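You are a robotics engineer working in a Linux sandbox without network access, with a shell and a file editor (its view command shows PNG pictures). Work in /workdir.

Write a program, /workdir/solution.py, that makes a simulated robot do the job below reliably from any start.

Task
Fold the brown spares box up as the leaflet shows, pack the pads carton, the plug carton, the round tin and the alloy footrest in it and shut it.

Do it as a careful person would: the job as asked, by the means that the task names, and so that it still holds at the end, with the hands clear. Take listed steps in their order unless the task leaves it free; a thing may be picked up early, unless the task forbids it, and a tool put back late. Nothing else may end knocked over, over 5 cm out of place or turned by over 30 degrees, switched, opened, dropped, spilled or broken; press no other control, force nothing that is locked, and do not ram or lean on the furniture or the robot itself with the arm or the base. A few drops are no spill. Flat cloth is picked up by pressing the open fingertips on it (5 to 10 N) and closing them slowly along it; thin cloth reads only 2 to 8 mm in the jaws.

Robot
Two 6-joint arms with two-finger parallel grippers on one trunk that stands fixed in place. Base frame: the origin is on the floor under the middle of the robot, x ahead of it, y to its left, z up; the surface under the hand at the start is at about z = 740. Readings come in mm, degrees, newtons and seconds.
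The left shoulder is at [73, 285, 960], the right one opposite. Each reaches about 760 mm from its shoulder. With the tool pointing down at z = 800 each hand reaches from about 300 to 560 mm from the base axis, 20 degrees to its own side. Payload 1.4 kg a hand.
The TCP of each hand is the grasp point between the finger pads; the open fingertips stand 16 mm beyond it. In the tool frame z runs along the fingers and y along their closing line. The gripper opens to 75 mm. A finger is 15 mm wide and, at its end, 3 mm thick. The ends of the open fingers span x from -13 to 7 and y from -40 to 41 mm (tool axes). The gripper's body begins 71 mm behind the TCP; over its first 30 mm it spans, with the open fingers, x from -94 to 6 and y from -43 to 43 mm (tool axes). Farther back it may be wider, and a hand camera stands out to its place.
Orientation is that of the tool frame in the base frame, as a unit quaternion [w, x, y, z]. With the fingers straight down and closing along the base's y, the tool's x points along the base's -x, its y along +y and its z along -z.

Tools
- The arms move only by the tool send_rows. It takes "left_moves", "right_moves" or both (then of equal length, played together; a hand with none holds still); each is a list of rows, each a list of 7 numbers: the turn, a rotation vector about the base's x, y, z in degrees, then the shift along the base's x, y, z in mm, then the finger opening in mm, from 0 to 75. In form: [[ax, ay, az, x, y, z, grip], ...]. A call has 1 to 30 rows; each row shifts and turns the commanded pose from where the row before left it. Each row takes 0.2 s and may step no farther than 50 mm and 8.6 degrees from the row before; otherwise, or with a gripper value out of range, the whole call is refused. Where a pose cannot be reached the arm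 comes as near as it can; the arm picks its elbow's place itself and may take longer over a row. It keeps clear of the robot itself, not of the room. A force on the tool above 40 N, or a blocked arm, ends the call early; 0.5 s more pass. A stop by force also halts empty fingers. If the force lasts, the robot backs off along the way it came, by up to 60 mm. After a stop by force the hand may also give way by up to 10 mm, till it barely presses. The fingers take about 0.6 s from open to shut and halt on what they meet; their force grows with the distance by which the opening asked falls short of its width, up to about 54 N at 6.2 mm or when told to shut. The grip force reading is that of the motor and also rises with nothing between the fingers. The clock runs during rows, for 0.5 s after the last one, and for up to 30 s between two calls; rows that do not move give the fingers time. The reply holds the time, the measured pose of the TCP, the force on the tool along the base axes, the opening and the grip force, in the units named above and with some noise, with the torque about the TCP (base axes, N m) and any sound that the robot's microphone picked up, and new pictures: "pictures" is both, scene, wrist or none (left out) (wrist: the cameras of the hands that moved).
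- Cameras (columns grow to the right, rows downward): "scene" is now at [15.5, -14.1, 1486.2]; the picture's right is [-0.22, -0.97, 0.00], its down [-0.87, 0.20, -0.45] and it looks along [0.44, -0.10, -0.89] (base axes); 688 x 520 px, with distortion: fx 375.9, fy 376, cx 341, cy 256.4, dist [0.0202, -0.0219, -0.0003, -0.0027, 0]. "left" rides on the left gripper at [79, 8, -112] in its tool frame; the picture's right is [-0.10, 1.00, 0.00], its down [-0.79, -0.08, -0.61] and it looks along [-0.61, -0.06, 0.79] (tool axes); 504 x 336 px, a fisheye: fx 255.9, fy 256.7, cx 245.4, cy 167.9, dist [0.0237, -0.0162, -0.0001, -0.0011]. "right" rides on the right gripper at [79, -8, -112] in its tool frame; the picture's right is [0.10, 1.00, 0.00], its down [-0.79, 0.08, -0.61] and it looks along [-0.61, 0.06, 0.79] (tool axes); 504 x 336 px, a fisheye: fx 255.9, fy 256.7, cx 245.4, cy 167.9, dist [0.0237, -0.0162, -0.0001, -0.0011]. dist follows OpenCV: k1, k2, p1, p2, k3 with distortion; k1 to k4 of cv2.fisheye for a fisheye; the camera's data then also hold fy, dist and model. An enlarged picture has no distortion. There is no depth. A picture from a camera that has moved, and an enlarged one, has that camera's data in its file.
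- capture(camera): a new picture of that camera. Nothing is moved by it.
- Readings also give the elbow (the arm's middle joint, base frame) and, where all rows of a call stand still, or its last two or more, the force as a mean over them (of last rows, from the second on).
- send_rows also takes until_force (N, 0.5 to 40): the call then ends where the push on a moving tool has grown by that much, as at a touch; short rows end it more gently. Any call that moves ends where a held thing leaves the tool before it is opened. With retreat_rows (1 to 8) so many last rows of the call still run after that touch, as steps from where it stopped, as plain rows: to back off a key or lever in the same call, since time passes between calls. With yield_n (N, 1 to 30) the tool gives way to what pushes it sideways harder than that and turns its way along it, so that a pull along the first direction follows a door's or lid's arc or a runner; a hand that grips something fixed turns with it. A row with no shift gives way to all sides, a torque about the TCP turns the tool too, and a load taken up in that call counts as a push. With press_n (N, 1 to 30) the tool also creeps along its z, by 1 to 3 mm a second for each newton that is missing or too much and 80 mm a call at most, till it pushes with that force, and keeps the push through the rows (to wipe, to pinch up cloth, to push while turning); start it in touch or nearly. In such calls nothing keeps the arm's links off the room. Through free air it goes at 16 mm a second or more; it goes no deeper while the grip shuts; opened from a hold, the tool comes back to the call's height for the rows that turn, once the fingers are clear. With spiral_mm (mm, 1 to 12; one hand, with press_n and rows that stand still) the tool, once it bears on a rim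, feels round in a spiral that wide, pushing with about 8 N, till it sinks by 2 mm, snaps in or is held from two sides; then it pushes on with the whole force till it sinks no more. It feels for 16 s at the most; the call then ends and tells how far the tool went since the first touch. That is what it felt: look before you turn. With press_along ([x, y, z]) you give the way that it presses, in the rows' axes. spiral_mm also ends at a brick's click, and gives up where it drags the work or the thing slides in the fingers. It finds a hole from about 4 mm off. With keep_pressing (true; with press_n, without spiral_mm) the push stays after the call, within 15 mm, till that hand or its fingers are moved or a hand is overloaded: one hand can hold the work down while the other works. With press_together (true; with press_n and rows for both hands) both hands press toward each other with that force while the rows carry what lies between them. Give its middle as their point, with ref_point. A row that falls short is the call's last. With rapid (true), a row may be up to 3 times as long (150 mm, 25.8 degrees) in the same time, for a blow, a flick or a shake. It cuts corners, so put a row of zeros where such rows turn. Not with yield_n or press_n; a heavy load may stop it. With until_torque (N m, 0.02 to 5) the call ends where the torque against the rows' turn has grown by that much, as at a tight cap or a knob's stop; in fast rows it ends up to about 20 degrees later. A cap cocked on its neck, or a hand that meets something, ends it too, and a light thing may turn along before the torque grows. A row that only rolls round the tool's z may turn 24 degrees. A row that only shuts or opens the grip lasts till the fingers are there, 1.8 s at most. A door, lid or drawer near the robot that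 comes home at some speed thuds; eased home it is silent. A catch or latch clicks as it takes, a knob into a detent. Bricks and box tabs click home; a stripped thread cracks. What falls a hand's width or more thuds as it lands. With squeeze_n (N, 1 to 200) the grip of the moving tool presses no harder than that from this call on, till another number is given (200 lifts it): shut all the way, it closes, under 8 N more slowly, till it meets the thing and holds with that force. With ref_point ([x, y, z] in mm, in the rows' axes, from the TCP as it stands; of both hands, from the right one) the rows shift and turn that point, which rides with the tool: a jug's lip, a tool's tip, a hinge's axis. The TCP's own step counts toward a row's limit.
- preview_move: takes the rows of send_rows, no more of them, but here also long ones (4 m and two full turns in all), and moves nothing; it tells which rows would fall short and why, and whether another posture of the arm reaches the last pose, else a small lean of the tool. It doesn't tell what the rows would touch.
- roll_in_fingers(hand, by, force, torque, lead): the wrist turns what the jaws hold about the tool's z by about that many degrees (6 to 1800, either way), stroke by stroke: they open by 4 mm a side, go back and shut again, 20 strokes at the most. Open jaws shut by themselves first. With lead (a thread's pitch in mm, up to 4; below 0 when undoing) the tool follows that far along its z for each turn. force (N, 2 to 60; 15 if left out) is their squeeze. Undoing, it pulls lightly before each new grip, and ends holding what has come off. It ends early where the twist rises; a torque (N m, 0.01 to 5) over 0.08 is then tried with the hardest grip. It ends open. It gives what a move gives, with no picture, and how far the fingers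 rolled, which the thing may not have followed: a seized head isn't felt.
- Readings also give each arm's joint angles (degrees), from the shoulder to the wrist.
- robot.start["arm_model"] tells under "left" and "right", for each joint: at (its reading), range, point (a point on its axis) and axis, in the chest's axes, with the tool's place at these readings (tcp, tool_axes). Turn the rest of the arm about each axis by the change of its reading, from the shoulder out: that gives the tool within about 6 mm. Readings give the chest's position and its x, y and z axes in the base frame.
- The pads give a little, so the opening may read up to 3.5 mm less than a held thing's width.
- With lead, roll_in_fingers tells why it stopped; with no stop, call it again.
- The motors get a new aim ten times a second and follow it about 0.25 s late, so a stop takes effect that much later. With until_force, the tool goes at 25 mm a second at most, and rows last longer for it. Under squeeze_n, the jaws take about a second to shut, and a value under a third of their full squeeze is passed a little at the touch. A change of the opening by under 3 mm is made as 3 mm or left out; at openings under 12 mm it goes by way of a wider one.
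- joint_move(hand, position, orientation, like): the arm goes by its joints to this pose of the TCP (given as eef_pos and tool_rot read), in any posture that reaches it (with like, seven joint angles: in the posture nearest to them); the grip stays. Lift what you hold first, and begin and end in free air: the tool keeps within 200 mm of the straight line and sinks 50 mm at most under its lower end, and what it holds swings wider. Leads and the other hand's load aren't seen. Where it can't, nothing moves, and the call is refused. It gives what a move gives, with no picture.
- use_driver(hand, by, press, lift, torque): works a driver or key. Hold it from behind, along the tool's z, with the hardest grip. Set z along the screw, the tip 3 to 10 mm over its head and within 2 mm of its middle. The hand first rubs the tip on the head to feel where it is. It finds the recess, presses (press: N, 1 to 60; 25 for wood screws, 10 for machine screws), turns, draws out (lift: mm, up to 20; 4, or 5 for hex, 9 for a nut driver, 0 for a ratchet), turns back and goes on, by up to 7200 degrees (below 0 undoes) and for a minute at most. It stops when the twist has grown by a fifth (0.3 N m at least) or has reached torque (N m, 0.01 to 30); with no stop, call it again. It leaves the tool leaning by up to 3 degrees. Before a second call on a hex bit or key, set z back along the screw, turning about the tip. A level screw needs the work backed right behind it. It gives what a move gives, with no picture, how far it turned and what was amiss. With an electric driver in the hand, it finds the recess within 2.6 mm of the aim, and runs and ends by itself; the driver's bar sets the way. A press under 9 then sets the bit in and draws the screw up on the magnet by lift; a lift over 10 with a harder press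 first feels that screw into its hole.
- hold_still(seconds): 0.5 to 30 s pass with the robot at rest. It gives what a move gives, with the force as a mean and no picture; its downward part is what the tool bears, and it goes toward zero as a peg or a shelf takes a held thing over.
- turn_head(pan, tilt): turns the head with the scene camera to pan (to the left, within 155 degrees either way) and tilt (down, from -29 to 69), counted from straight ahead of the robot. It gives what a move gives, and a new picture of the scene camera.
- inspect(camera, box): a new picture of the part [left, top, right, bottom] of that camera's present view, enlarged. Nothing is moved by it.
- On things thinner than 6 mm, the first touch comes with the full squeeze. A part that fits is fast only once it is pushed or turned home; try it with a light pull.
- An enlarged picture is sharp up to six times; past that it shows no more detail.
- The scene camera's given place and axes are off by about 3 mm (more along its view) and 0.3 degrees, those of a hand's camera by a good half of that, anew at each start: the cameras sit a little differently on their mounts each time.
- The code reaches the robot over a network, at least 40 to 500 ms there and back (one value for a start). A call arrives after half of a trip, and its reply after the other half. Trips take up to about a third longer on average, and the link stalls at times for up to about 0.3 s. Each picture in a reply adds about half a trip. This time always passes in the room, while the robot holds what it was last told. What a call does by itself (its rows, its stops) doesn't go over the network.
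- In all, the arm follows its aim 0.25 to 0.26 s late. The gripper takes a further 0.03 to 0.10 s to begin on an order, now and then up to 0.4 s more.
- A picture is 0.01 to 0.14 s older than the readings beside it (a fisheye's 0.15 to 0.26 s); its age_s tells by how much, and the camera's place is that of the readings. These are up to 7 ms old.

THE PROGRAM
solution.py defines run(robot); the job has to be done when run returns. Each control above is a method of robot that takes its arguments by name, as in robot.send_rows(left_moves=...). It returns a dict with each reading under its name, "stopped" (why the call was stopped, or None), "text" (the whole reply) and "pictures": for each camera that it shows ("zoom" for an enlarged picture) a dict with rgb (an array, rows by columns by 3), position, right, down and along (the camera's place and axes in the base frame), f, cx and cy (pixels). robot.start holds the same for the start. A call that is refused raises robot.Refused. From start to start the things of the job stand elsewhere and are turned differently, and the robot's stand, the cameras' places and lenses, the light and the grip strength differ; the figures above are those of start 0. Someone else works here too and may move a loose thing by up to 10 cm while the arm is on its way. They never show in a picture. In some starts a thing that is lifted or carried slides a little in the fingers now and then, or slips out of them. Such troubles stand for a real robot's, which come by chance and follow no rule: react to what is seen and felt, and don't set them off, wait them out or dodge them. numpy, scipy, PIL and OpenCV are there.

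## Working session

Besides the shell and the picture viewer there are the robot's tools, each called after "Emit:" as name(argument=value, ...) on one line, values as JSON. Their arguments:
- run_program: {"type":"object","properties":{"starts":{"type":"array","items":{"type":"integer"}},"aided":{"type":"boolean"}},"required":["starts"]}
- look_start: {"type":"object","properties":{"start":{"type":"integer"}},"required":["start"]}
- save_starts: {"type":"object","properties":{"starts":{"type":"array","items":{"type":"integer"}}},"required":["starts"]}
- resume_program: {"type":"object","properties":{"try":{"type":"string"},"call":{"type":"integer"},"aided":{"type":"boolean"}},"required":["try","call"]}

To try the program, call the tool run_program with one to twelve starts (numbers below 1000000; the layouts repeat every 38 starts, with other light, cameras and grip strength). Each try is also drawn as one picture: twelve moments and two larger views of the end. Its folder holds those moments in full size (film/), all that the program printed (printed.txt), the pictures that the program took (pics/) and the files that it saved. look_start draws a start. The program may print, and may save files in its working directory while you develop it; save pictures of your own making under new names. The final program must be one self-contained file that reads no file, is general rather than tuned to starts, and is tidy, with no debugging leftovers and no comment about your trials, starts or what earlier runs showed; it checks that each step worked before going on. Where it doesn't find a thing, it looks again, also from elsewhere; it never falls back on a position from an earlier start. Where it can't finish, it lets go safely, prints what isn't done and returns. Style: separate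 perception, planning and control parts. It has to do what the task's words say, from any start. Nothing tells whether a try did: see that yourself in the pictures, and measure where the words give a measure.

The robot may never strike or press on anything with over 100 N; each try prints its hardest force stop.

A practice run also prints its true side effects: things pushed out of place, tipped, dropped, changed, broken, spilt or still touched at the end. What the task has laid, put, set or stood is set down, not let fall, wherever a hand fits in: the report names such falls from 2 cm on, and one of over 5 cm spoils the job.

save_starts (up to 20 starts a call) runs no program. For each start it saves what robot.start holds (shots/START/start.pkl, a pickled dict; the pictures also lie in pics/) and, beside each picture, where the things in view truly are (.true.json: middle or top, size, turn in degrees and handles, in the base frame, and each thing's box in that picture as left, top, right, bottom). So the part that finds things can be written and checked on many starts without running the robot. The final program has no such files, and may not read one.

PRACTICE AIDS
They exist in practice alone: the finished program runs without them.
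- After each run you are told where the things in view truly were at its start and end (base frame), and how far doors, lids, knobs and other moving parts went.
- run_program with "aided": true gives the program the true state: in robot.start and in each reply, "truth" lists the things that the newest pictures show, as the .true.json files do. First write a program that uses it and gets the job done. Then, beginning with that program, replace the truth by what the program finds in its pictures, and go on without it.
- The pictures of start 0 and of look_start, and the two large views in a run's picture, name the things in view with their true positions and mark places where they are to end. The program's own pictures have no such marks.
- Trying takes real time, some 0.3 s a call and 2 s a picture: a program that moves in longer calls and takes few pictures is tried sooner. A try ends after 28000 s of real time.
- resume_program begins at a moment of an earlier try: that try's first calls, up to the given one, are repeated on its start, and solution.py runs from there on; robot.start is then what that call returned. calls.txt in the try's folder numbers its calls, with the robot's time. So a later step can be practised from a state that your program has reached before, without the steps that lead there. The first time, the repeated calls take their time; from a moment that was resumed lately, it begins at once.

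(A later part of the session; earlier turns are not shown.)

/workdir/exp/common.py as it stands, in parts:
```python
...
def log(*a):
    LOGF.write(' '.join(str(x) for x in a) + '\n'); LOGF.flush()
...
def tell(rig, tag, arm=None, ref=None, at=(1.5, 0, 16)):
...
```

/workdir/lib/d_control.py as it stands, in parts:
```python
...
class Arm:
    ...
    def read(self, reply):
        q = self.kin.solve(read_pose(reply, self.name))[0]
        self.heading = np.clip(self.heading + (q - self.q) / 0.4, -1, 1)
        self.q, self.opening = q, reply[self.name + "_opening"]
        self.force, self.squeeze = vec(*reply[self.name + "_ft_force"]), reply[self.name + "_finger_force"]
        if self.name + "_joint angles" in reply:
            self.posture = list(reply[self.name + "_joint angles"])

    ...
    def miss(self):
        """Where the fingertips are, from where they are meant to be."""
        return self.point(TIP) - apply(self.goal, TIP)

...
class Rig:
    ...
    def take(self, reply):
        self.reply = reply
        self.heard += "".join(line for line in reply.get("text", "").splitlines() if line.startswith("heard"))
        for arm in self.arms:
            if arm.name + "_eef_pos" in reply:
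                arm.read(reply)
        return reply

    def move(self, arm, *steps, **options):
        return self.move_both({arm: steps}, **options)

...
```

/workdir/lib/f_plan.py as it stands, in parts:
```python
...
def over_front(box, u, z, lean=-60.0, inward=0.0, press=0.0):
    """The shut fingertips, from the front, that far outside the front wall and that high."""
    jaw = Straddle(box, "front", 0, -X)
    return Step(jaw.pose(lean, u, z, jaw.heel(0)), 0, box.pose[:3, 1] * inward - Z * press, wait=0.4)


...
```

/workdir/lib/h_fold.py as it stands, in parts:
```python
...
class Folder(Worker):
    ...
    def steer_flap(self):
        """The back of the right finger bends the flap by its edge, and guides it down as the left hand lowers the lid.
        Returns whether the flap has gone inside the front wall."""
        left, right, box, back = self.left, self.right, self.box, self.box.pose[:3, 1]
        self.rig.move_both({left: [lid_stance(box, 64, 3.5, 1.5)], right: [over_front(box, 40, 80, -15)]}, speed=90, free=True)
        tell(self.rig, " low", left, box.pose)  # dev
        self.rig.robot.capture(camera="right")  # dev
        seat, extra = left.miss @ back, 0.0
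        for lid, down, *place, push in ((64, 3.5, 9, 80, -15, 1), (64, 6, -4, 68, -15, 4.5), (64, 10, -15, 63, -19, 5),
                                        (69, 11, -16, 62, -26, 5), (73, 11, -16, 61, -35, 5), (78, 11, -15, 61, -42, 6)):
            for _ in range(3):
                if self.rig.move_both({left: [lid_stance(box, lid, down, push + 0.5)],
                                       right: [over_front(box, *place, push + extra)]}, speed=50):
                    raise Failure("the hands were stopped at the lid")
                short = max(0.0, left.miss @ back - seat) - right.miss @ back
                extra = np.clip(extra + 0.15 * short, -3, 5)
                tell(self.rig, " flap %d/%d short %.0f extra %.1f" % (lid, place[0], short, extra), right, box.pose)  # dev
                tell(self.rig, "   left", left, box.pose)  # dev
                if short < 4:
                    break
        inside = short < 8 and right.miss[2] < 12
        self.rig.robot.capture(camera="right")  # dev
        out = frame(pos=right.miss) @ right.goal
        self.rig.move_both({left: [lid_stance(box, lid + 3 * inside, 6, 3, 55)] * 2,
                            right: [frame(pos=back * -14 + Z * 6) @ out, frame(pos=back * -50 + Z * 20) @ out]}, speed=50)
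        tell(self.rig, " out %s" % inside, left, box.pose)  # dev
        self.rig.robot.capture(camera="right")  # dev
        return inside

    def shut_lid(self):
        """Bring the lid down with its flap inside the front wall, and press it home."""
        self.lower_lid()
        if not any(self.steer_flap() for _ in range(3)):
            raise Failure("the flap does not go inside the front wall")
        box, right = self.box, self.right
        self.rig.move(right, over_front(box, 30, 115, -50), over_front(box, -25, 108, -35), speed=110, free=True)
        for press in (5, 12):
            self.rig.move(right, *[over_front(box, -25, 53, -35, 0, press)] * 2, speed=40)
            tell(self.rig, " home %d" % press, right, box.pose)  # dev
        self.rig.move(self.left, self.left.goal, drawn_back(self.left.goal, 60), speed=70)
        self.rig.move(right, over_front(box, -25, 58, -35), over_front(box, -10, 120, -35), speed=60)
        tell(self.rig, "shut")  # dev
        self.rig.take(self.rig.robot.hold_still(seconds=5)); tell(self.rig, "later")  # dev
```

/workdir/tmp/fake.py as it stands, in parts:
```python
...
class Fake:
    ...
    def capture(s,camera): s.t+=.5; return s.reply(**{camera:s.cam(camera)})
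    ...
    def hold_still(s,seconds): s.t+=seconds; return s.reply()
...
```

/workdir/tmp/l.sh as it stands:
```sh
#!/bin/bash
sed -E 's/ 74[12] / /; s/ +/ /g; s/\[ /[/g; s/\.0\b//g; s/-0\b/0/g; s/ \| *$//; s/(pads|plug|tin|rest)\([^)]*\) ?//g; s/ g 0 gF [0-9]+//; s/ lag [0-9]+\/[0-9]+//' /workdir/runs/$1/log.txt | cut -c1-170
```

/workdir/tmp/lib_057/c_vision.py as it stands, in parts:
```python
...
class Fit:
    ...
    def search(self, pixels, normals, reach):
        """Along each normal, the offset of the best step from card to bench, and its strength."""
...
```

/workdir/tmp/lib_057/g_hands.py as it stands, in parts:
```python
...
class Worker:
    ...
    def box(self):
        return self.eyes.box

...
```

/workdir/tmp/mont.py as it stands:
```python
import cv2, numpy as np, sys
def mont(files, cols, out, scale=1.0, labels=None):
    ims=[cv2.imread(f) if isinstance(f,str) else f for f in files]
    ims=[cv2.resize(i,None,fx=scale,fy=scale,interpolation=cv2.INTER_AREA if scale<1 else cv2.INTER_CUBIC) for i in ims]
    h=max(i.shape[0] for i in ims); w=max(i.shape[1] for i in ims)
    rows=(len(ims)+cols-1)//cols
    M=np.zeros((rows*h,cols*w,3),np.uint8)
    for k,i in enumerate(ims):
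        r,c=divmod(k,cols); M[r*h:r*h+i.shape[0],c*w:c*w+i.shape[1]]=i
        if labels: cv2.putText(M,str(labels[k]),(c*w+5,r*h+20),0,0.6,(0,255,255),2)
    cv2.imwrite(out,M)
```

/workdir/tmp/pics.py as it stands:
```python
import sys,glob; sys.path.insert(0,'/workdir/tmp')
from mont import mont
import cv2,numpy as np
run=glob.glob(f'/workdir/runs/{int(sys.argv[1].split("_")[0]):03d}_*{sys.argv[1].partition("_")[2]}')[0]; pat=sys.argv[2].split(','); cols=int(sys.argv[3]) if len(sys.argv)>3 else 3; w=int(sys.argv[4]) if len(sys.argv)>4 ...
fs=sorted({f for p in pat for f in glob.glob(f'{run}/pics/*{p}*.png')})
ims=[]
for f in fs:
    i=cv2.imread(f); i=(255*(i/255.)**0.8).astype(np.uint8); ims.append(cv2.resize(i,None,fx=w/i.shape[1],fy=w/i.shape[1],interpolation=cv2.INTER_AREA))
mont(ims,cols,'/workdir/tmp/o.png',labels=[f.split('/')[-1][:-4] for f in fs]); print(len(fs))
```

```bash
cd /workdir; tmp/l.sh $(ls runs | tail -1)
```

```text
restored 615 1557.7 1558.2
 look HEAD True #619 n 229 sup 0.81 chi 0 box 382 -79 2 (387 -80 2) back 35(0) lid 2(0)
 look r True #621 n 139 sup 0.80 chi 7 box 380 -82 2.2 (387 -80 2) 
[1579.5] hold r tip [-4 -67 52] off [-4 5 -5] rot [5 3 -1] F [-5 -4 14] | (387 -80 2 0) top=88 front=90 inner=91 flap=60 near=89 far=89 lid=4 near_back=93 far_back=93 nea
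[1585.4] half l g 72 gF 0 tip [3 52 85] off [3 3 0] rot [0 0 0] F [-7 5 4] | lid=51 back=91 far_wing=98 
[1591.7] low l g 72 gF 1 tip [3 45 76] off [3 3 0] rot [0 0 0] F [-3 6 4] | lid=65 
[1594.3] flap 64/9 short -1 extra 0.1 r tip [2 -98 80] off [2 1 1] rot [0 0 0] F [-7 -3 1] | flap=61 
[1594.3] left l g 72 gF 0 tip [3 45 76] off [3 3 0] rot [0 0 0] F [-6 6 4]
[1595.9] flap 64/-4 short -1 extra 0.3 r tip [1 -82 66] off [1 3 -1] rot [0 0 0] F [2 -2 2] | flap=87 
[1595.9] left l g 72 gF 0 tip [3 45 76] off [3 2 0] rot [0 0 0] F [-5 9 7]
[1597.5] flap 64/-15 short -3 extra 0.8 r tip [1 -69 61] off [1 5 -1] rot [1 0 0] F [2 -2 1] | flap=104 
[1597.5] left l g 72 gF 0 tip [3 45 75] off [3 2 -1] rot [1 0 0] F [-4 8 10]
[1599.3] flap 69/-16 short -1 extra 0.9 r tip [-1 -71 55] off [-1 2 -6] rot [-1 -1 0] F [0 -1 0] | flap=102 lid=70 
[1599.3] left l g 71.8 gF 0 tip [3 43 71] off [3 2 -1] rot [0 0 0] F [-5 10 12]
[1601.3] flap 73/-16 short 2 extra 0.6 r tip [-1 -73 53] off [-1 0 -6] rot [-1 -1 1] F [0 -1 -1] | lid=73 
[1601.3] left l g 71.8 gF 0 tip [3 41 69] off [3 1 0] rot [0 0 0] F [-5 10 10]
[1603.1] flap 78/-15 short -2 extra 0.9 r tip [-2 -71 56] off [-2 3 -3] rot [-1 -1 1] F [1 -3 1] | flap=109 lid=79 
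[1603.1] left l g 72 gF 0 tip [2 38 64] off [2 -1 -1] rot [0 0 0] F [-5 10 10]
[1606.3] out True l g 72 gF 1 tip [3 38 62] off [3 -1 0] rot [0 -1 0] F [-6 9 6] | (386 -82 2 0) lid=82 flap=96 
[1612.2] home 5 r tip [-3 -66 49] off [-3 -2 -3] rot [-1 0 0] F [-2 -1 8] | flap=88 lid=92 
[1614.2] home 12 r tip [-3 -65 47] off [-3 -1 -5] rot [0 1 0] F [-2 -1 14]
[1619.8] shut | lid=94 flap=85 back=88 near_back=90 far_back=90 
[1625.7] later
 look HEAD True #649 n 159 sup 0.84 chi 7 box 381 -82 2.1 (386 -82 2) 
 overhang 0
[1647.6] end
```

```bash
cd /workdir && ls runs/061_start23/pics | grep -v json | tr '\n' ' '; python3 tmp/pics.py 061_start23 $(ls runs/061_start23/pics | grep -v json | sed -n '6,8p;11p' | sed 's/.png//' | paste -sd,) 2 560
```

```text
678_right.png 679_scene.png 681_scene.png 682_zoom.png 684_right.png 693_right.png 700_right.png 702_right.png 711_scene.png 712_zoom.png 713_zoom.png 714_zoom.png 4
```

View /workdir/tmp/o.png

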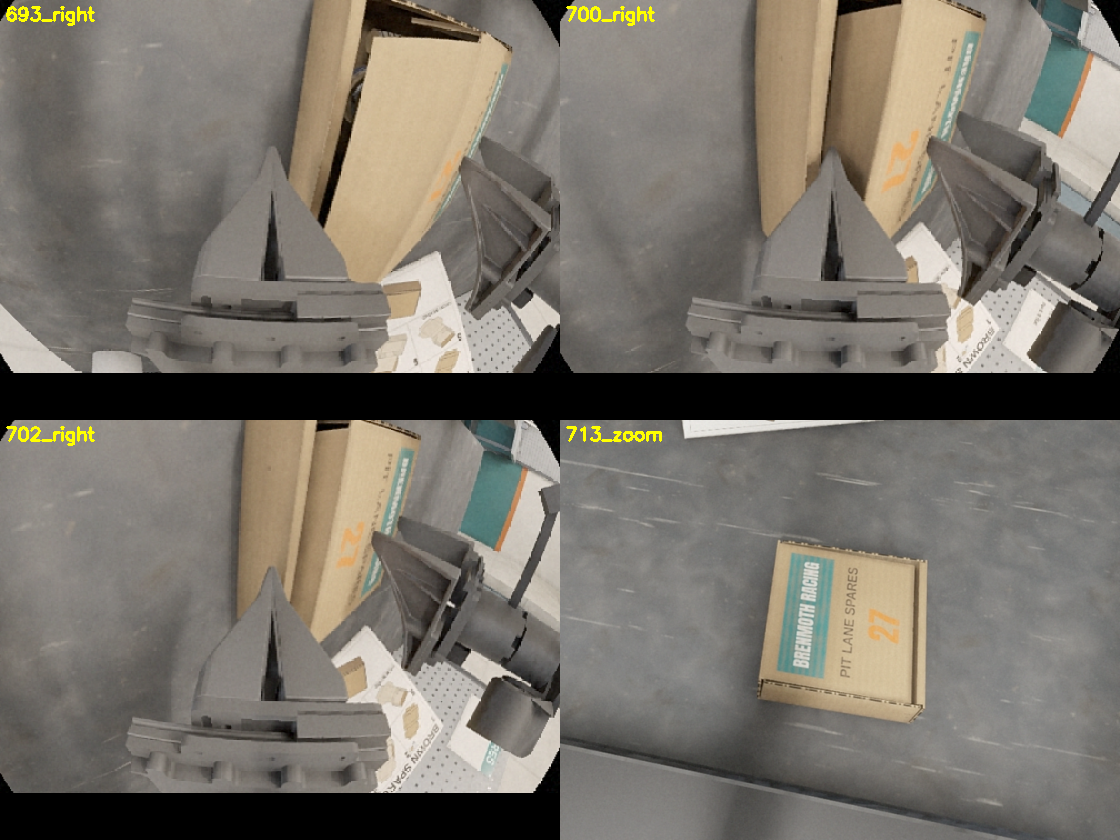

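```bash
cd /workdir && python3 - <<'E'
p='lib/h_fold.py'; s=open(p).read()
s=s.replace('''        for press in (5, 12):
            self.rig.move(right, *[over_front(box, -25, 53, -35, 0, press)] * 2, speed=40)
            tell(self.rig, " home %d" % press, right, box.pose)  # dev
''','''        for press in (3, 7, 13):
            self.rig.move(right, *[over_front(box, -25, 56, -35, 0, press)] * 2, speed=40)
            tell(self.rig, " home %d" % press, right, box.pose)  # dev
            if right.miss[2] < 0.5:
                break
''').replace('''        self.rig.take(self.rig.robot.hold_still(seconds=5)); tell(self.rig, "later")  # dev
''','').replace('''        self.rig.robot.capture(camera="right")  # dev
''','')
open(p,'w').write(s)
E
sed -n '/^FRONT_GRIP/,/^def hem_press/p' tmp/lib_056/f_plan.py; sed -n '/def roll_front/,/def press_home/p' tmp/lib_056/h_fold.py | grep -v "# dev"; for s in 23 1 12; do echo "== 056 $s"; tmp/l.sh 056_start$s | sed -n '/STEP roll/,/CHECKPOINT 8/p' | grep -v "look\|palm\|hem\|drag\|SOUND" | sed -E 's/ rot \[[^]]*\]//' | cut -c1-150 | head -26; done
```

```text
FRONT_GRIP = -45.0
PALM = vec(-90, 0, -71)


def front_path(box):
    """Four lists of waypoints: the fingers go under the front strip; they raise the wall; the outer finger backs the
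    wall while the inner one rolls the strip over the ears and down; the jaws shut on the double wall."""
    jaw = Straddle(box, "front", FRONT_GRIP, -X)

    def step(u, z, lean, opening, inward, down):
        pose = jaw.pose(lean, u, z, jaw.heel(max(opening, 9 * (u < 0)) - 3))
        return Step(pose, opening, -jaw.frame[:3, 0] * inward - Z * down, jaw.heel(opening), 0.4)

    def on_inner(front, top, inner, reach):
        place = box.changed(front=front, top=top, inner=inner).frames()["inner"]
        return apply(inverse(jaw.frame) @ place, PANELS["inner"].hinge * Y - Y * reach)[::2]
    bend = box["inner"] + 8
    # the inner fingertip's place; lean and opening; the push inward and down
    enter = (125, 70, -48, 0, 0, 0), (125, 14, -48, 0, 0, 0), (95, 7, -48, 0, 0, 0), (72, 6, -48, 0, 0, 0)
    rise = ((62, 8, -48, 0, 3, -1), (57, 18, -48, 0, 3, -3), (50, 32, -48, 0, 3, -3), (39, 45, -48, 0, 3, -2),
            (28, 53, -48, 0, 3, 0), (*on_inner(62, 3, bend, 12), -48, 0, 3, 0))
    roll = ((*on_inner(68, 4, bend + 2, 24), -50, 36, 3, 1), (*on_inner(82, 7, bend + 10, 26), -42, 38, 4, 3),
            (*on_inner(90, 15, 70, 28), -32, 36, 4, 6), (*on_inner(90, 28, 72, 30), -20, 36, 2.5, 9),
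            (*on_inner(90, 40, 75, 32), -8, 36, 1, 13), (*on_inner(90, 52, 78, 34), -2, 33, 0, 15),
            (*on_inner(90, 62, 78, 36), 0, 29, 0, 15))
    shut = (-21, 26, 0, 20, 0, 13), (-11, 22, 0, 9, 0, 8)
    if box["top"] + box["inner"] > 92:
        # the strip is already bent to a hook: the outer finger raises the wall while the inner one passes over it
        enter = (40, 130, -48, 66, 0, 0), (10, 78, -48, 66, 0, 0)
        rise = [(36 * cosd(front) - 42, 36 * sind(front) + 50, -48, 66, 5, 0) for front in (55, 70, 88)]
        roll = roll[3:]
    return [[step(*row) for row in rows] for rows in (enter, rise, roll, shut)]


def hem_press(box, tip, rise, press, grip=None):
    def roll_front(self):
        """Raise the front wall, roll its top and inner wall over the ears and press the tabs in."""
        arm = self.right
        self.travel(arm, front_path(self.box)[0][0].pose, 0)
        self.hold(self.left, self.box.pose @ hand(0, (-90, 20), (-35, 42, CARD)), 20)
        self.look(arm)
        enter, rise, roll, shut = front_path(self.box)
        self.rig.move(arm, *enter, speed=70)
        self.rig.move(arm, *rise, speed=80)
        if self.roll_over(arm, roll):
            for step in shut + shut[-1:]:
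                self.rig.insist(arm, step, speed=40)
            if arm.opening < 15:
                self.lock(arm)
        self.rig.move(arm, Step(arm.goal, 36), raised(arm.goal, 70), speed=100)
        self.lift_off(self.left)

    def press_home(self):
== 056 23
STEP roll the front wall and lock it 762.8
[772.7] hold l tip [-39 35 2] off [-4 -7 -1] F [-2 4 24]
[780.7] risen r tip [21 -43 64] off [-2 2 1] F [0 -3 -4] | inner=76 top=5 near_back=95 near_front=80 front=54 near=79 far_front=83 
[782.3] follow [0 0 0] r g 36.3 gF 0 tip [16 -44 65] off [-2 2 5] F [0 -4 7] | inner=105 top=8 front=40 far_front=80 
[783.9] follow [0 1 -1] r g 39.1 gF 0 tip [-6 -43 71] off [-5 2 15] F [0 -7 8] | near_front=108 near=81 front=60 far_front=93 
[785.5] follow [1 4 -7] r g 38.9 gF 0 tip [-6 -43 71] off [-5 2 14] F [-1 -8 11]
[787.3] follow [1 4 -7] r g 35.5 gF 0 tip [-29 -44 68] off [-16 1 13] F [-5 -4 12] | inner=100 near_front=133 near=92 front=84 far_front=89 
[788.8] follow [2 0 -8] r g 35.3 gF 0 tip [-28 -43 67] off [-15 2 13] F [-1 -2 14]
[788.8] rolled z 71 r g 35.3 gF 0 tip [-28 -43 67] off [-15 2 13] F [-1 -2 14]
[792.6] follow [0 0 0] r g 38 gF 0 tip [-13 -44 73] off [-11 1 16] F [-1 -3 11] | inner=102 near_front=87 near=84 front=68 far_front=86 
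[794.1] follow [1 -1 -4] r g 37.8 gF 0 tip [-12 -44 72] off [-11 1 15] F [-2 -3 14]
[795.9] follow [1 -1 -7] r g 37.8 gF 0 tip [-24 -44 68] off [-11 1 13] F [-2 -3 13] | near_front=101 near=86 front=79 far_front=100 far=86 
[797.5] follow [2 -1 -8] r g 37.8 gF 0 tip [-24 -44 68] off [-11 1 13] F [-3 -3 14]
[797.5] rolled z 72 r g 37.8 gF 0 tip [-24 -44 68] off [-11 1 13] F [-3 -3 14]
[801.3] follow [0 0 0] r g 38 gF 0 tip [-11 -44 72] off [-10 1 15] F [1 -2 10] | near_front=86 near=84 front=67 far_front=86 far=84 
[802.8] follow [1 0 -4] r g 37.8 gF 0 tip [-12 -44 71] off [-10 1 15] F [-1 -3 15]
[804.7] follow [1 -1 -7] r g 37.8 gF 0 tip [-27 -44 68] off [-14 1 13] F [-3 -3 12] | near_front=106 near=88 front=82 far_front=104 far=88 
[806.3] follow [2 -2 -7] r g 37.8 gF 0 tip [-27 -43 67] off [-14 2 13] F [-1 -1 15]
[806.3] rolled z 71 r g 37.8 gF 0 tip [-27 -43 67] off [-14 2 13] F [-1 -1 15]
[813.9] front | inner=59 near=82 top=2 near_front=80 front=45 far=84 far_front=81 
 overhang 74.6
TROUBLE the front wall has not locked
[843] hold l tip [-39 37 2] off [-4 -5 -1] F [-4 4 24]
[851.2] risen r tip [34 -44 48] off [13 1 -14] F [0 -7 -8] | near_front=92 front=91 near=80 far_front=93 
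[852.7] follow [0 0 0] r g 35.5 gF 0 tip [41 -46 35] off [26 -1 -21] F [-2 -12 5] | near_front=118 front=94 far_back=95 far_front=143 
[854.3] follow [0 7 1] r g 35.1 gF 0 tip [37 -47 36] off [22 -2 -21] F [1 -17 2] | (382 21 1 0) near_front=120 near=78 far_front=149 
== 056 1
STEP roll the front wall and lock it 788.1
[796.4] hold l tip [-40 41 -5] off [-5 -1 -8] F [-1 5 23] | near_back=88 
[802.8] risen r tip [24 -47 65] off [-1 -2 1] F [1 -3 -4] | inner=48 near_back=86 top=2 near_front=82 front=65 near=78 far_front=82 far=78 
[804] follow [0 0 0] r g 36.6 gF 0 tip [19 -44 63] off [-3 1 1] F [1 -2 4] | top=4 inner=64 front=67 
[805.2] follow [0 0 0] r g 36.6 gF 0 tip [-3 -46 61] off [-3 -1 1] F [0 -1 -2] | top=6 near_front=87 inner=75 front=80 far_front=87 
[806.6] follow [0 -1 0] r g 36.6 gF 1 tip [-15 -46 54] off [-2 -1 -1] F [-5 -3 5] | near_front=99 inner=82 front=92 far_front=97 
[808] follow [0 -1 0] r g 36.6 gF 0 tip [-13 -46 55] off [1 -1 5] F [-3 -6 12] | top=8 
[809.1] follow [0 1 -2] r g 36.6 gF 1 tip [-14 -46 54] off [1 -1 4] F [-3 -7 14]
[810.5] follow [1 2 -4] r g 36.3 gF 0 tip [-13 -46 55] off [2 -1 10] F [0 -7 22] | top=10 inner=84 near=80 
[811.7] follow [1 2 -8] r g 36.3 gF 0 tip [-13 -46 54] off [2 -1 9] F [1 -6 26] | inner=86 far=80 
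[812.9] follow [1 2 -8] r g 33 gF 0 tip [-13 -48 50] off [1 -3 13] F [0 -6 30] | inner=90 near=81 
[814.1] follow [1 2 -8] r g 33 gF 0 tip [-12 -48 48] off [2 -3 11] F [0 -5 29] | inner=95 
[816] follow [1 2 -8] r g 29.7 gF 18 tip [-13 -47 34] off [1 -2 3] F [2 -2 24] | near_front=91 inner=115 top=22 near=84 far_front=91 far=84 
[817.2] follow [1 2 -8] r g 30.4 gF 8 tip [-13 -47 25] off [1 -2 -6] F [2 -2 20] | top=31 
[817.2] rolled z 30 r g 30.4 gF 8 tip [-13 -47 25] off [1 -2 -6] F [2 -2 20]
[821.5] squeezed r g 9.6 gF 5 tip [-3 -46 6] off [2 -1 -16] F [3 4 4] | inner=120 top=59 near=88 far=88 
[851.5] front | (367 15 2 0) inner=70 near_front=80 top=39 front=52 near=81 far_back=93 far_front=82 far=84 
 overhang 59.6
TROUBLE the front wall has not locked
[873.8] hold l tip [-40 41 -5] off [-5 -1 -8] F [1 5 23]
[878.5] risen r g 66.3 gF 2 tip [-14 -54 53] off [4 -9 -8] F [1 -6 -4] | near_front=95 top=35 inner=64 front=86 far=82 
[882.6] follow [0 0 0] r g 34.3 gF 3 tip [-8 -54 40] off [7 -9 -10] F [3 1 3] | near_front=89 top=31 inner=94 front=88 near=83 
[883.8] follow [1 0 2] r g 34.3 gF 3 tip [-8 -54 40] off [7 -9 -10] F [4 0 0] | top=33 
[885.7] follow [1 0 4] r g 35 gF 3 tip [-8 -53 35] off [7 -8 -10] F [-5 -4 4] | inner=96 top=36 far=84 
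[886.9] follow [1 0 5] r g 34.6 gF 2 tip [-7 -52 34] off [7 -7 -10] F [-5 -6 2]
[888.5] follow [2 0 7] r g 32.3 gF 4 tip [-6 -51 31] off [8 -6 -6] F [-5 -4 6] | inner=101 top=40 near=85 
== 056 12
STEP roll the front wall and lock it 880.3
[888.7] hold l tip [-40 40 -2] off [-5 -2 -5] F [0 4 23] | near_back=88 near=82 
[895.2] risen r tip [27 -45 61] off [3 0 -4] F [-1 -3 -5] | (366 47 -2 0) inner=55 top=3 near=80 front=31 far_back=110 far_front=78 far=82 
[896.4] follow [0 0 0] r g 36.1 gF 0 tip [23 -46 58] off [2 -1 -4] F [0 -2 3] | (366 82 -4 0) inner=49 front=16 far_back=101 
[897.5] follow [0 -1 1] r g 39.2 gF 0 tip [-3 -47 58] off [-3 -2 -3] F [0 1 -2]
[898.9] follow [0 -1 1] r g 36.1 gF 0 tip [-10 -49 47] off [3 -4 -8] F [-6 -3 2]
[900.1] follow [0 -2 3] r g 36.1 gF 0 tip [-10 -48 47] off [3 -3 -7] F [-1 -1 0]
[901.5] follow [-1 -2 5] r g 36.1 gF 0 tip [-2 -52 36] off [13 -7 -14] F [-4 -3 1]
[902.7] follow [-1 -1 7] r g 36.1 gF 0 tip [-7 -49 40] off [8 -4 -10] F [-3 -2 -1]
[904.2] follow [-1 -1 8] r g 36.1 gF 0 tip [-2 -53 31] off [13 -8 -14] F [-6 -6 2] | (367 84 -4 0) 
[905.4] follow [0 0 8] r g 36.1 gF 0 tip [-2 -53 31] off [12 -8 -14] F [-5 -5 2]
[906.5] follow [0 1 8] r g 33.3 gF 0 tip [1 -52 22] off [16 -7 -15] F [-6 -6 1] | inner=54 front=14 
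[907.8] follow [0 2 8] r g 33.3 gF 1 tip [-1 -52 22] off [14 -7 -16] F [-5 -6 2]
[908.9] follow [0 2 8] r g 30.5 gF 1 tip [-2 -51 17] off [12 -6 -14] F [-6 -7 2] | inner=58 
[910.1] follow [0 2 8] r g 30.5 gF 1 tip [-2 -51 17] off [12 -6 -14] F [-6 -7 3]
[910.1] rolled z 18 r g 30.5 gF 1 tip [-2 -51 17] off [12 -6 -14] F [-6 -7 3]
[913.7] squeezed r g 8.4 gF 2 tip [-1 -49 4] off [4 -4 -18] F [4 6 4] | inner=84 top=7 front=0 
[937.5] front | (356 91 2 0) inner=54 top=1 front=6 
 overhang 158.4
TROUBLE the front wall has not locked
[970.9] hold l tip [-38 43 -3] off [-3 1 -5] F [2 6 23]
[977.5] risen r tip [28 -46 53] off [6 -1 -11] F [0 -2 -7] | near_front=82 front=66 near=76 far_front=83 far=79 
[978.7] follow [0 0 0] r g 36.1 gF 0 tip [21 -45 57] off [3 0 -3] F [1 -3 4] | near_front=86 front=79 far_front=87 
[979.9] follow [0 1 0] r g 39.2 gF 0 tip [-2 -45 57] off [-1 0 1] F [2 -2 -2] | top=6 inner=68 near_front=93 front=91 far_front=93 
[981.2] follow [0 1 0] r g 36.1 gF 0 tip [-10 -46 56] off [3 -1 1] F [-5 -5 6] | inner=79 
[982.6] follow [0 1 -1] r g 36.1 gF 0 tip [-8 -46 54] off [6 -1 4] F [-3 -7 14] | top=8 inner=83 near=78 far_front=95 
```

```bash
cd /workdir && for s in 9 24 17 1; do echo "== 057 $s"; tmp/l.sh 057_start$s | sed -n '/STEP roll/,/CHECKPOINT 8/p' | grep -v "look\|palm\|hem\|drag\|SOUND\|hold" | sed -E 's/ rot \[[^]]*\]//' | cut -c1-150 | head -$([ $s = 17 ] && echo 40 || echo 9); done
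```

```text
== 057 9
STEP roll the front wall and lock it 675.3
[690.7] wedged r tip [-3 -43 59] off [-6 2 16] F [-1 -6 2] | near_front=102 near_back=86 inner=48 front=93 near=77 far_front=102 far=77 
[693.8] raised | near_front=79 front=45 far_front=78 
[698.8] risen r g 67 gF 4 tip [-18 -45 62] off [0 0 2] F [-2 -5 0] | near_front=87 inner=44 top=-1 front=80 far_front=87 
[700.9] follow [0 0 0] r g 53.3 gF 49 tip [-3 -46 38] off [12 -2 -12] F [-5 -6 6] | near_front=80 inner=94 top=6 front=59 far_front=80 
[702] follow [-1 1 2] r g 53.3 gF 50 tip [-4 -46 39] off [10 -1 -11] F [0 -4 4]
[703.4] follow [-1 2 4] r g 53.3 gF 50 tip [-10 -47 37] off [5 -2 -7] F [-5 -7 7] | near_front=89 front=71 far_front=89 
[704.9] follow [-1 2 5] r g 53.3 gF 49 tip [-13 -46 36] off [1 -1 -1] F [-4 -5 10] | near_front=97 front=76 far_front=97 
[706.1] follow [-1 1 4] r g 53.3 gF 50 tip [-14 -46 36] off [1 -2 5] F [-2 -2 13] | near_front=100 far_front=99 
== 057 24
STEP roll the front wall and lock it 720.1
[734.5] wedged r tip [42 -43 39] off [0 0 0] F [0 0 2] | inner=57 near_front=77 front=42 near=80 far_front=77 far=80 STOP row 22 (right hand): F 40 N
[734.5] raised | STOP row 22 (right hand): F 40 N
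TROUBLE the fingers did not get under the front wall
[765.5] wedged r tip [-3 -49 47] off [-6 -4 4] F [-3 -5 -1] | near_front=90 front=90 near=76 far_front=90 
[768.6] raised | near_front=78 front=43 far_front=78 
[773.9] risen r g 66.6 gF 5 tip [-18 -43 62] off [0 2 2] F [-1 -9 2] | inner=51 near_front=85 top=-2 front=76 far_front=86 
[776] follow [0 0 0] r g 53.4 gF 53 tip [-6 -44 37] off [9 1 -13] F [-4 -5 5] | near_front=84 inner=97 top=5 front=60 far_front=82 
[777.3] follow [-1 0 4] r g 53.4 gF 53 tip [-6 -44 37] off [8 1 -13] F [-4 -4 3]
== 057 17
STEP roll the front wall and lock it 884.1
[898.7] wedged r tip [-1 -43 60] off [-4 2 17] F [-4 -7 4] | near_front=99 inner=48 front=92 near=76 far_front=105 far=81 
[901.9] raised | near_front=78 front=46 far_front=78 
[907.2] risen r g 67 gF 5 tip [-15 -45 60] off [3 0 0] F [-1 -7 0] | near_front=85 inner=46 top=-1 front=76 far_front=86 
[909.4] follow [0 0 0] r g 51.5 gF 51 tip [-2 -46 34] off [13 -1 -15] F [-4 -6 4] | near_front=80 inner=86 top=5 front=60 far_front=83 
[910.7] follow [-1 0 4] r g 51.5 gF 51 tip [-4 -46 36] off [11 -1 -14] F [-4 -5 0] | front=63 
[912.1] follow [-2 0 8] r g 51.5 gF 51 tip [-7 -47 34] off [7 -2 -11] F [-2 -4 2] | near_front=84 front=71 far_front=85 
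[913.5] follow [-2 0 8] r g 51.5 gF 51 tip [-7 -47 34] off [7 -2 -11] F [-2 -3 2]
[914.8] follow [-2 0 8] r g 51.5 gF 51 tip [-5 -47 31] off [9 -2 -7] F [-4 -4 6] | near_front=87 top=8 
[916.1] follow [-1 1 7] r g 51.2 gF 50 tip [-6 -47 30] off [8 -2 -7] F [-3 -4 6]
[917.4] follow [-1 2 6] r g 51.2 gF 50 tip [-8 -47 30] off [7 -2 -1] F [-2 -6 10] | near_front=90 front=75 
[917.4] rolled z 31 r g 51.2 gF 50 tip [-8 -47 30] off [7 -2 -1] F [-2 -6 10]
[921.8] squeezed r g 10.6 gF 14 tip [7 -48 31] off [12 -3 5] F [2 2 7] | near_front=86 top=-1 front=84 inner=24 near=64 far_front=88 
[954.6] front | (429 57 -3 0) near_front=78 inner=90 top=12 front=16 far_front=78 far=82 
 overhang 106.3
TROUBLE the front wall has not locked
[1005.5] wedged r tip [1 -45 43] off [-2 0 0] F [4 -6 -3] | near_front=118 top=9 front=91 inner=74 near=71 far_front=94 far=78 
[1008.7] raised | near_front=78 front=44 
[1014.2] risen r g 66 gF 1 tip [-18 -45 59] off [0 0 -1] F [0 -5 -4] | near_front=95 inner=80 front=76 far_front=86 
[1016.3] follow [0 0 0] r g 36.3 gF 1 tip [-18 -46 52] off [-4 -1 2] F [-2 -5 11] | near_front=117 inner=78 front=92 near=76 far_front=98 
[1017.9] follow [0 0 0] r g 36.3 gF 0 tip [-17 -46 54] off [-2 -1 9] F [-1 -4 19] | top=12 
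[1019.1] follow [1 1 -5] r g 36.3 gF 0 tip [-17 -46 52] off [-3 -1 8] F [-1 -5 23] | near_front=118 near=78 
[1020.4] follow [1 1 -8] r g 33 gF 0 tip [-17 -48 49] off [-2 -3 11] F [0 -6 28]
[1021.7] follow [1 1 -8] r g 33 gF 0 tip [-17 -48 49] off [-2 -3 11] F [0 -6 30]
[1023.6] follow [1 1 -8] r g 32 gF 15 tip [-17 -49 48] off [-3 -4 17] F [0 -6 32] | near_back=87 far_front=100 
[1024.9] follow [1 1 -8] r g 32 gF 15 tip [-17 -49 48] off [-3 -4 17] F [-1 -6 32]
[1024.9] rolled z 53 r g 32 gF 15 tip [-17 -49 48] off [-3 -4 17] F [-1 -6 32]
[1029] follow [0 0 0] r g 37 gF 5 tip [-16 -47 50] off [-2 -2 1] F [0 -3 12] | near_front=96 top=9 inner=87 front=88 far_front=89 
[1030.5] follow [0 0 0] r g 36.3 gF 1 tip [-18 -47 51] off [-3 -2 6] F [-2 -7 18] | near_front=100 front=91 near=79 far_front=93 
[1031.8] follow [1 0 -3] r g 36.3 gF 0 tip [-18 -47 50] off [-3 -2 5] F [0 -4 20]
[1033.2] follow [1 1 -6] r g 34.6 gF 8 tip [-17 -48 49] off [-3 -3 12] F [-1 -3 28] | near_back=85 inner=91 
[1034.5] follow [1 1 -8] r g 34.3 gF 5 tip [-15 -49 46] off [-1 -4 9] F [-1 -1 28] | near_front=99 inner=93 near=81 
[1035.8] follow [1 1 -8] r g 30.7 gF 9 tip [-13 -50 43] off [1 -5 12] F [-1 -2 30] | top=7 inner=99 far_front=91 far=80 
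[1037.1] follow [1 1 -8] r g 29 gF 2 tip [-11 -50 43] off [3 -5 12] F [-1 -1 30] | near_front=96 top=10 front=89 near=83 far_front=90 
[1037.1] rolled z 48 r g 29 gF 2 tip [-11 -50 43] off [3 -5 12] F [-1 -1 30]
[1040.7] follow [0 0 0] r g 35.6 gF 4 tip [-14 -47 46] off [1 -2 -4] F [2 -2 11] | (383 24 3 0) near_front=97 top=12 inner=94 front=86 far_front=98 fa
[1042.2] follow [0 0 0] r g 35.3 gF 0 tip [-7 -53 22] off [7 -8 -22] F [-4 -3 4] | near_front=90 inner=129 front=90 top=18 near=87 far_front=90 far=87
[1043.5] follow [0 -2 8] r g 35.3 gF 1 tip [-7 -53 25] off [8 -8 -19] F [-2 -1 0]
[1044.8] follow [0 -1 8] r g 32.3 gF 1 tip [-6 -53 26] off [8 -8 -11] F [-4 -3 3]
[1046.1] follow [0 -1 8] r g 32.3 gF 2 tip [-6 -52 26] off [8 -7 -11] F [-3 -3 3]
== 057 1
STEP roll the front wall and lock it 726.6
[742] wedged r tip [3 -45 46] off [0 0 3] F [-4 -4 -1] | near_front=88 near_back=87 front=84 near=77 far_front=88 far=78 
[745] raised | near_front=78 front=40 far_front=77 
[750.6] risen r g 66.3 gF 2 tip [-18 -44 62] off [0 1 2] F [-2 -5 0] | near_front=85 inner=47 front=75 far_front=86 
[752.6] follow [0 0 0] r g 35.6 gF 0 tip [0 -55 31] off [15 -10 -19] F [-6 -5 2] | near_front=79 top=-1 front=59 near=75 far_front=81 
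[753.8] follow [0 0 6] r g 35.6 gF 1 tip [-5 -53 35] off [10 -8 -15] F [-4 -4 -1] | near_front=81 front=65 far_front=83 
[755.2] follow [0 0 8] r g 36 gF 1 tip [-2 -52 35] off [13 -7 -9] F [-5 -7 2] | front=68 
[756.4] follow [0 2 8] r g 36 gF 1 tip [-3 -52 36] off [11 -7 -9] F [-5 -7 2]
[757.5] follow [1 3 8] r g 33.3 gF 2 tip [-3 -51 30] off [11 -6 -8] F [-7 -8 4] | near_front=84 front=72 far_front=85 
```

```bash
cd /workdir && cat > tmp/rolls.py <<'E'
import re,sys,glob
for f in sorted(glob.glob('/workdir/runs/%s_start*/log.txt'%sys.argv[1])):
    S={}; out=[]; mx=0; at=None
    for l in open(f):
        for k,v in re.findall(r'(\w+)=(-?\d+)',l): S[k]=int(v)
        st=lambda:'n%d/%d f%d/%d F%d t%d i%d'%tuple(S.get(k,0) for k in('near','near_front','far','far_front','front','top','inner'))
        if 'STEP roll' in l: out.append('start '+st())
        if ' risen' in l: out.append('\n    risen '+st()); mx=0
        m=re.search(r'follow.* F \[ *(-?\d+) +(-?\d+) +(-?\d+)',l)
        if m and int(m[3])>mx: mx=int(m[3]); at=st()
        m=re.search(r'rolled z (\d+)',l)
        if m: out.append('| max %d @%s z%s'%(mx,at,m[1])); mx=0
        m=re.search(r'squeezed r g ([\d.]+).*tip \[([^\]]*)\]',l)
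        if m: out.append('| sq g%s z%s t%d'%(m[1],m[2].split()[-1],S.get('top',0)))
        if 'click' in l and out: out.append('CLICK')
        if 'CHECKPOINT 8' in l: out.append('OK'); break
    if out: print(f.split('/')[3],' '.join(out))
E
python3 tmp/rolls.py "05[456]" | cut -c1-210
```

```text
055_start1 start n81/75 f84/75 F0 t1 i46 
    risen n76/82 f78/83 F66 t1 i49 
    risen n79/84 f84/85 F67 t4 i59 | sq g9.2 z11 t59 
    risen n81/80 f84/83 F54 t37 i66
055_start11 start n81/76 f84/75 F0 t1 i46 
    risen n77/81 f78/82 F62 t2 i50 
    risen n78/86 f81/86 F74 t2 i51 
    risen n78/85 f83/86 F71 t12 i66
055_start28 start n81/76 f84/75 F0 t1 i46 
    risen n77/80 f78/81 F59 t2 i52 | sq g11.1 z30 t48 CLICK OK
055_start34 start n82/76 f83/76 F0 t7 i40 
    risen n77/82 f78/82 F64 t10 i43 | sq g9.9 z25 t56 CLICK OK
055_start9 start n81/76 f83/75 F0 t1 i46 
    risen n77/82 f77/82 F64 t2 i49 | sq g10.4 z22 t56 
    risen n81/85 f81/85 F70 t37 i66 
    risen n80/80 f81/80 F54 t37 i65
056_start1 start n81/76 f84/74 F0 t0 i46 
    risen n78/82 f78/82 F65 t2 i48 | max 30 @n81/99 f80/97 F92 t10 i90 z30 | sq g9.6 z6 t59 
    risen n81/95 f82/82 F86 t35 i64 | max 7 @n85/89 f86/82 F88 t45 i105 z23 | sq g8.6 z7 t61 CLICK OK
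056_start12 start n81/76 f84/75 F0 t1 i47 
    risen n80/76 f82/78 F31 t3 i55 | max 3 @n80/76 f82/78 F16 t3 i49 z18 | sq g8.4 z4 t7 
    risen n76/82 f79/83 F66 t1 i54 | max 25 @n82/91 f81/91 F91 t14 i107 z35 | sq g10.1 z21 t57 CLICK OK
056_start23 start n84/76 f84/75 F0 t1 i56 
    risen n79/80 f84/83 F54 t5 i76 | max 14 @n92/133 f84/89 F84 t8 i100 z71 | max 14 @n84/87 f84/86 F68 t8 i102 z72 | max 15 @n84/86 f84/86 F67 t8 i102 z71 
    risen n80/92 f84/93 F91 t2 i59 | max 5 @n80/118 f84/143 F94 t2 i59 z34 | sq g8.0 z25 t3 
    risen n77/89 f82/90 F89 t2 i65 | max 25 @n82/91 f82/92 F89 t17 i106 z35 | sq g9.7 z22 t57 CLICK OK
056_start24 start n82/76 f84/75 F0 t2 i51 
    risen n82/76 f82/75 F34 t8 i85 | max 5 @n82/76 f82/75 F28 t8 i99 z23 | sq g8.6 z6 t22 
    risen n65/85 f84/79 F6 t9 i110 | max 2 @n65/79 f84/79 F6 t9 i91 z19 | sq g8.2 z7 t9 
    risen n65/79 f84/70 F10 t8 i91 | max 4 @n65/79 f84/70 F0 t8 i100 z19 | sq g9.4 z1 t8
```

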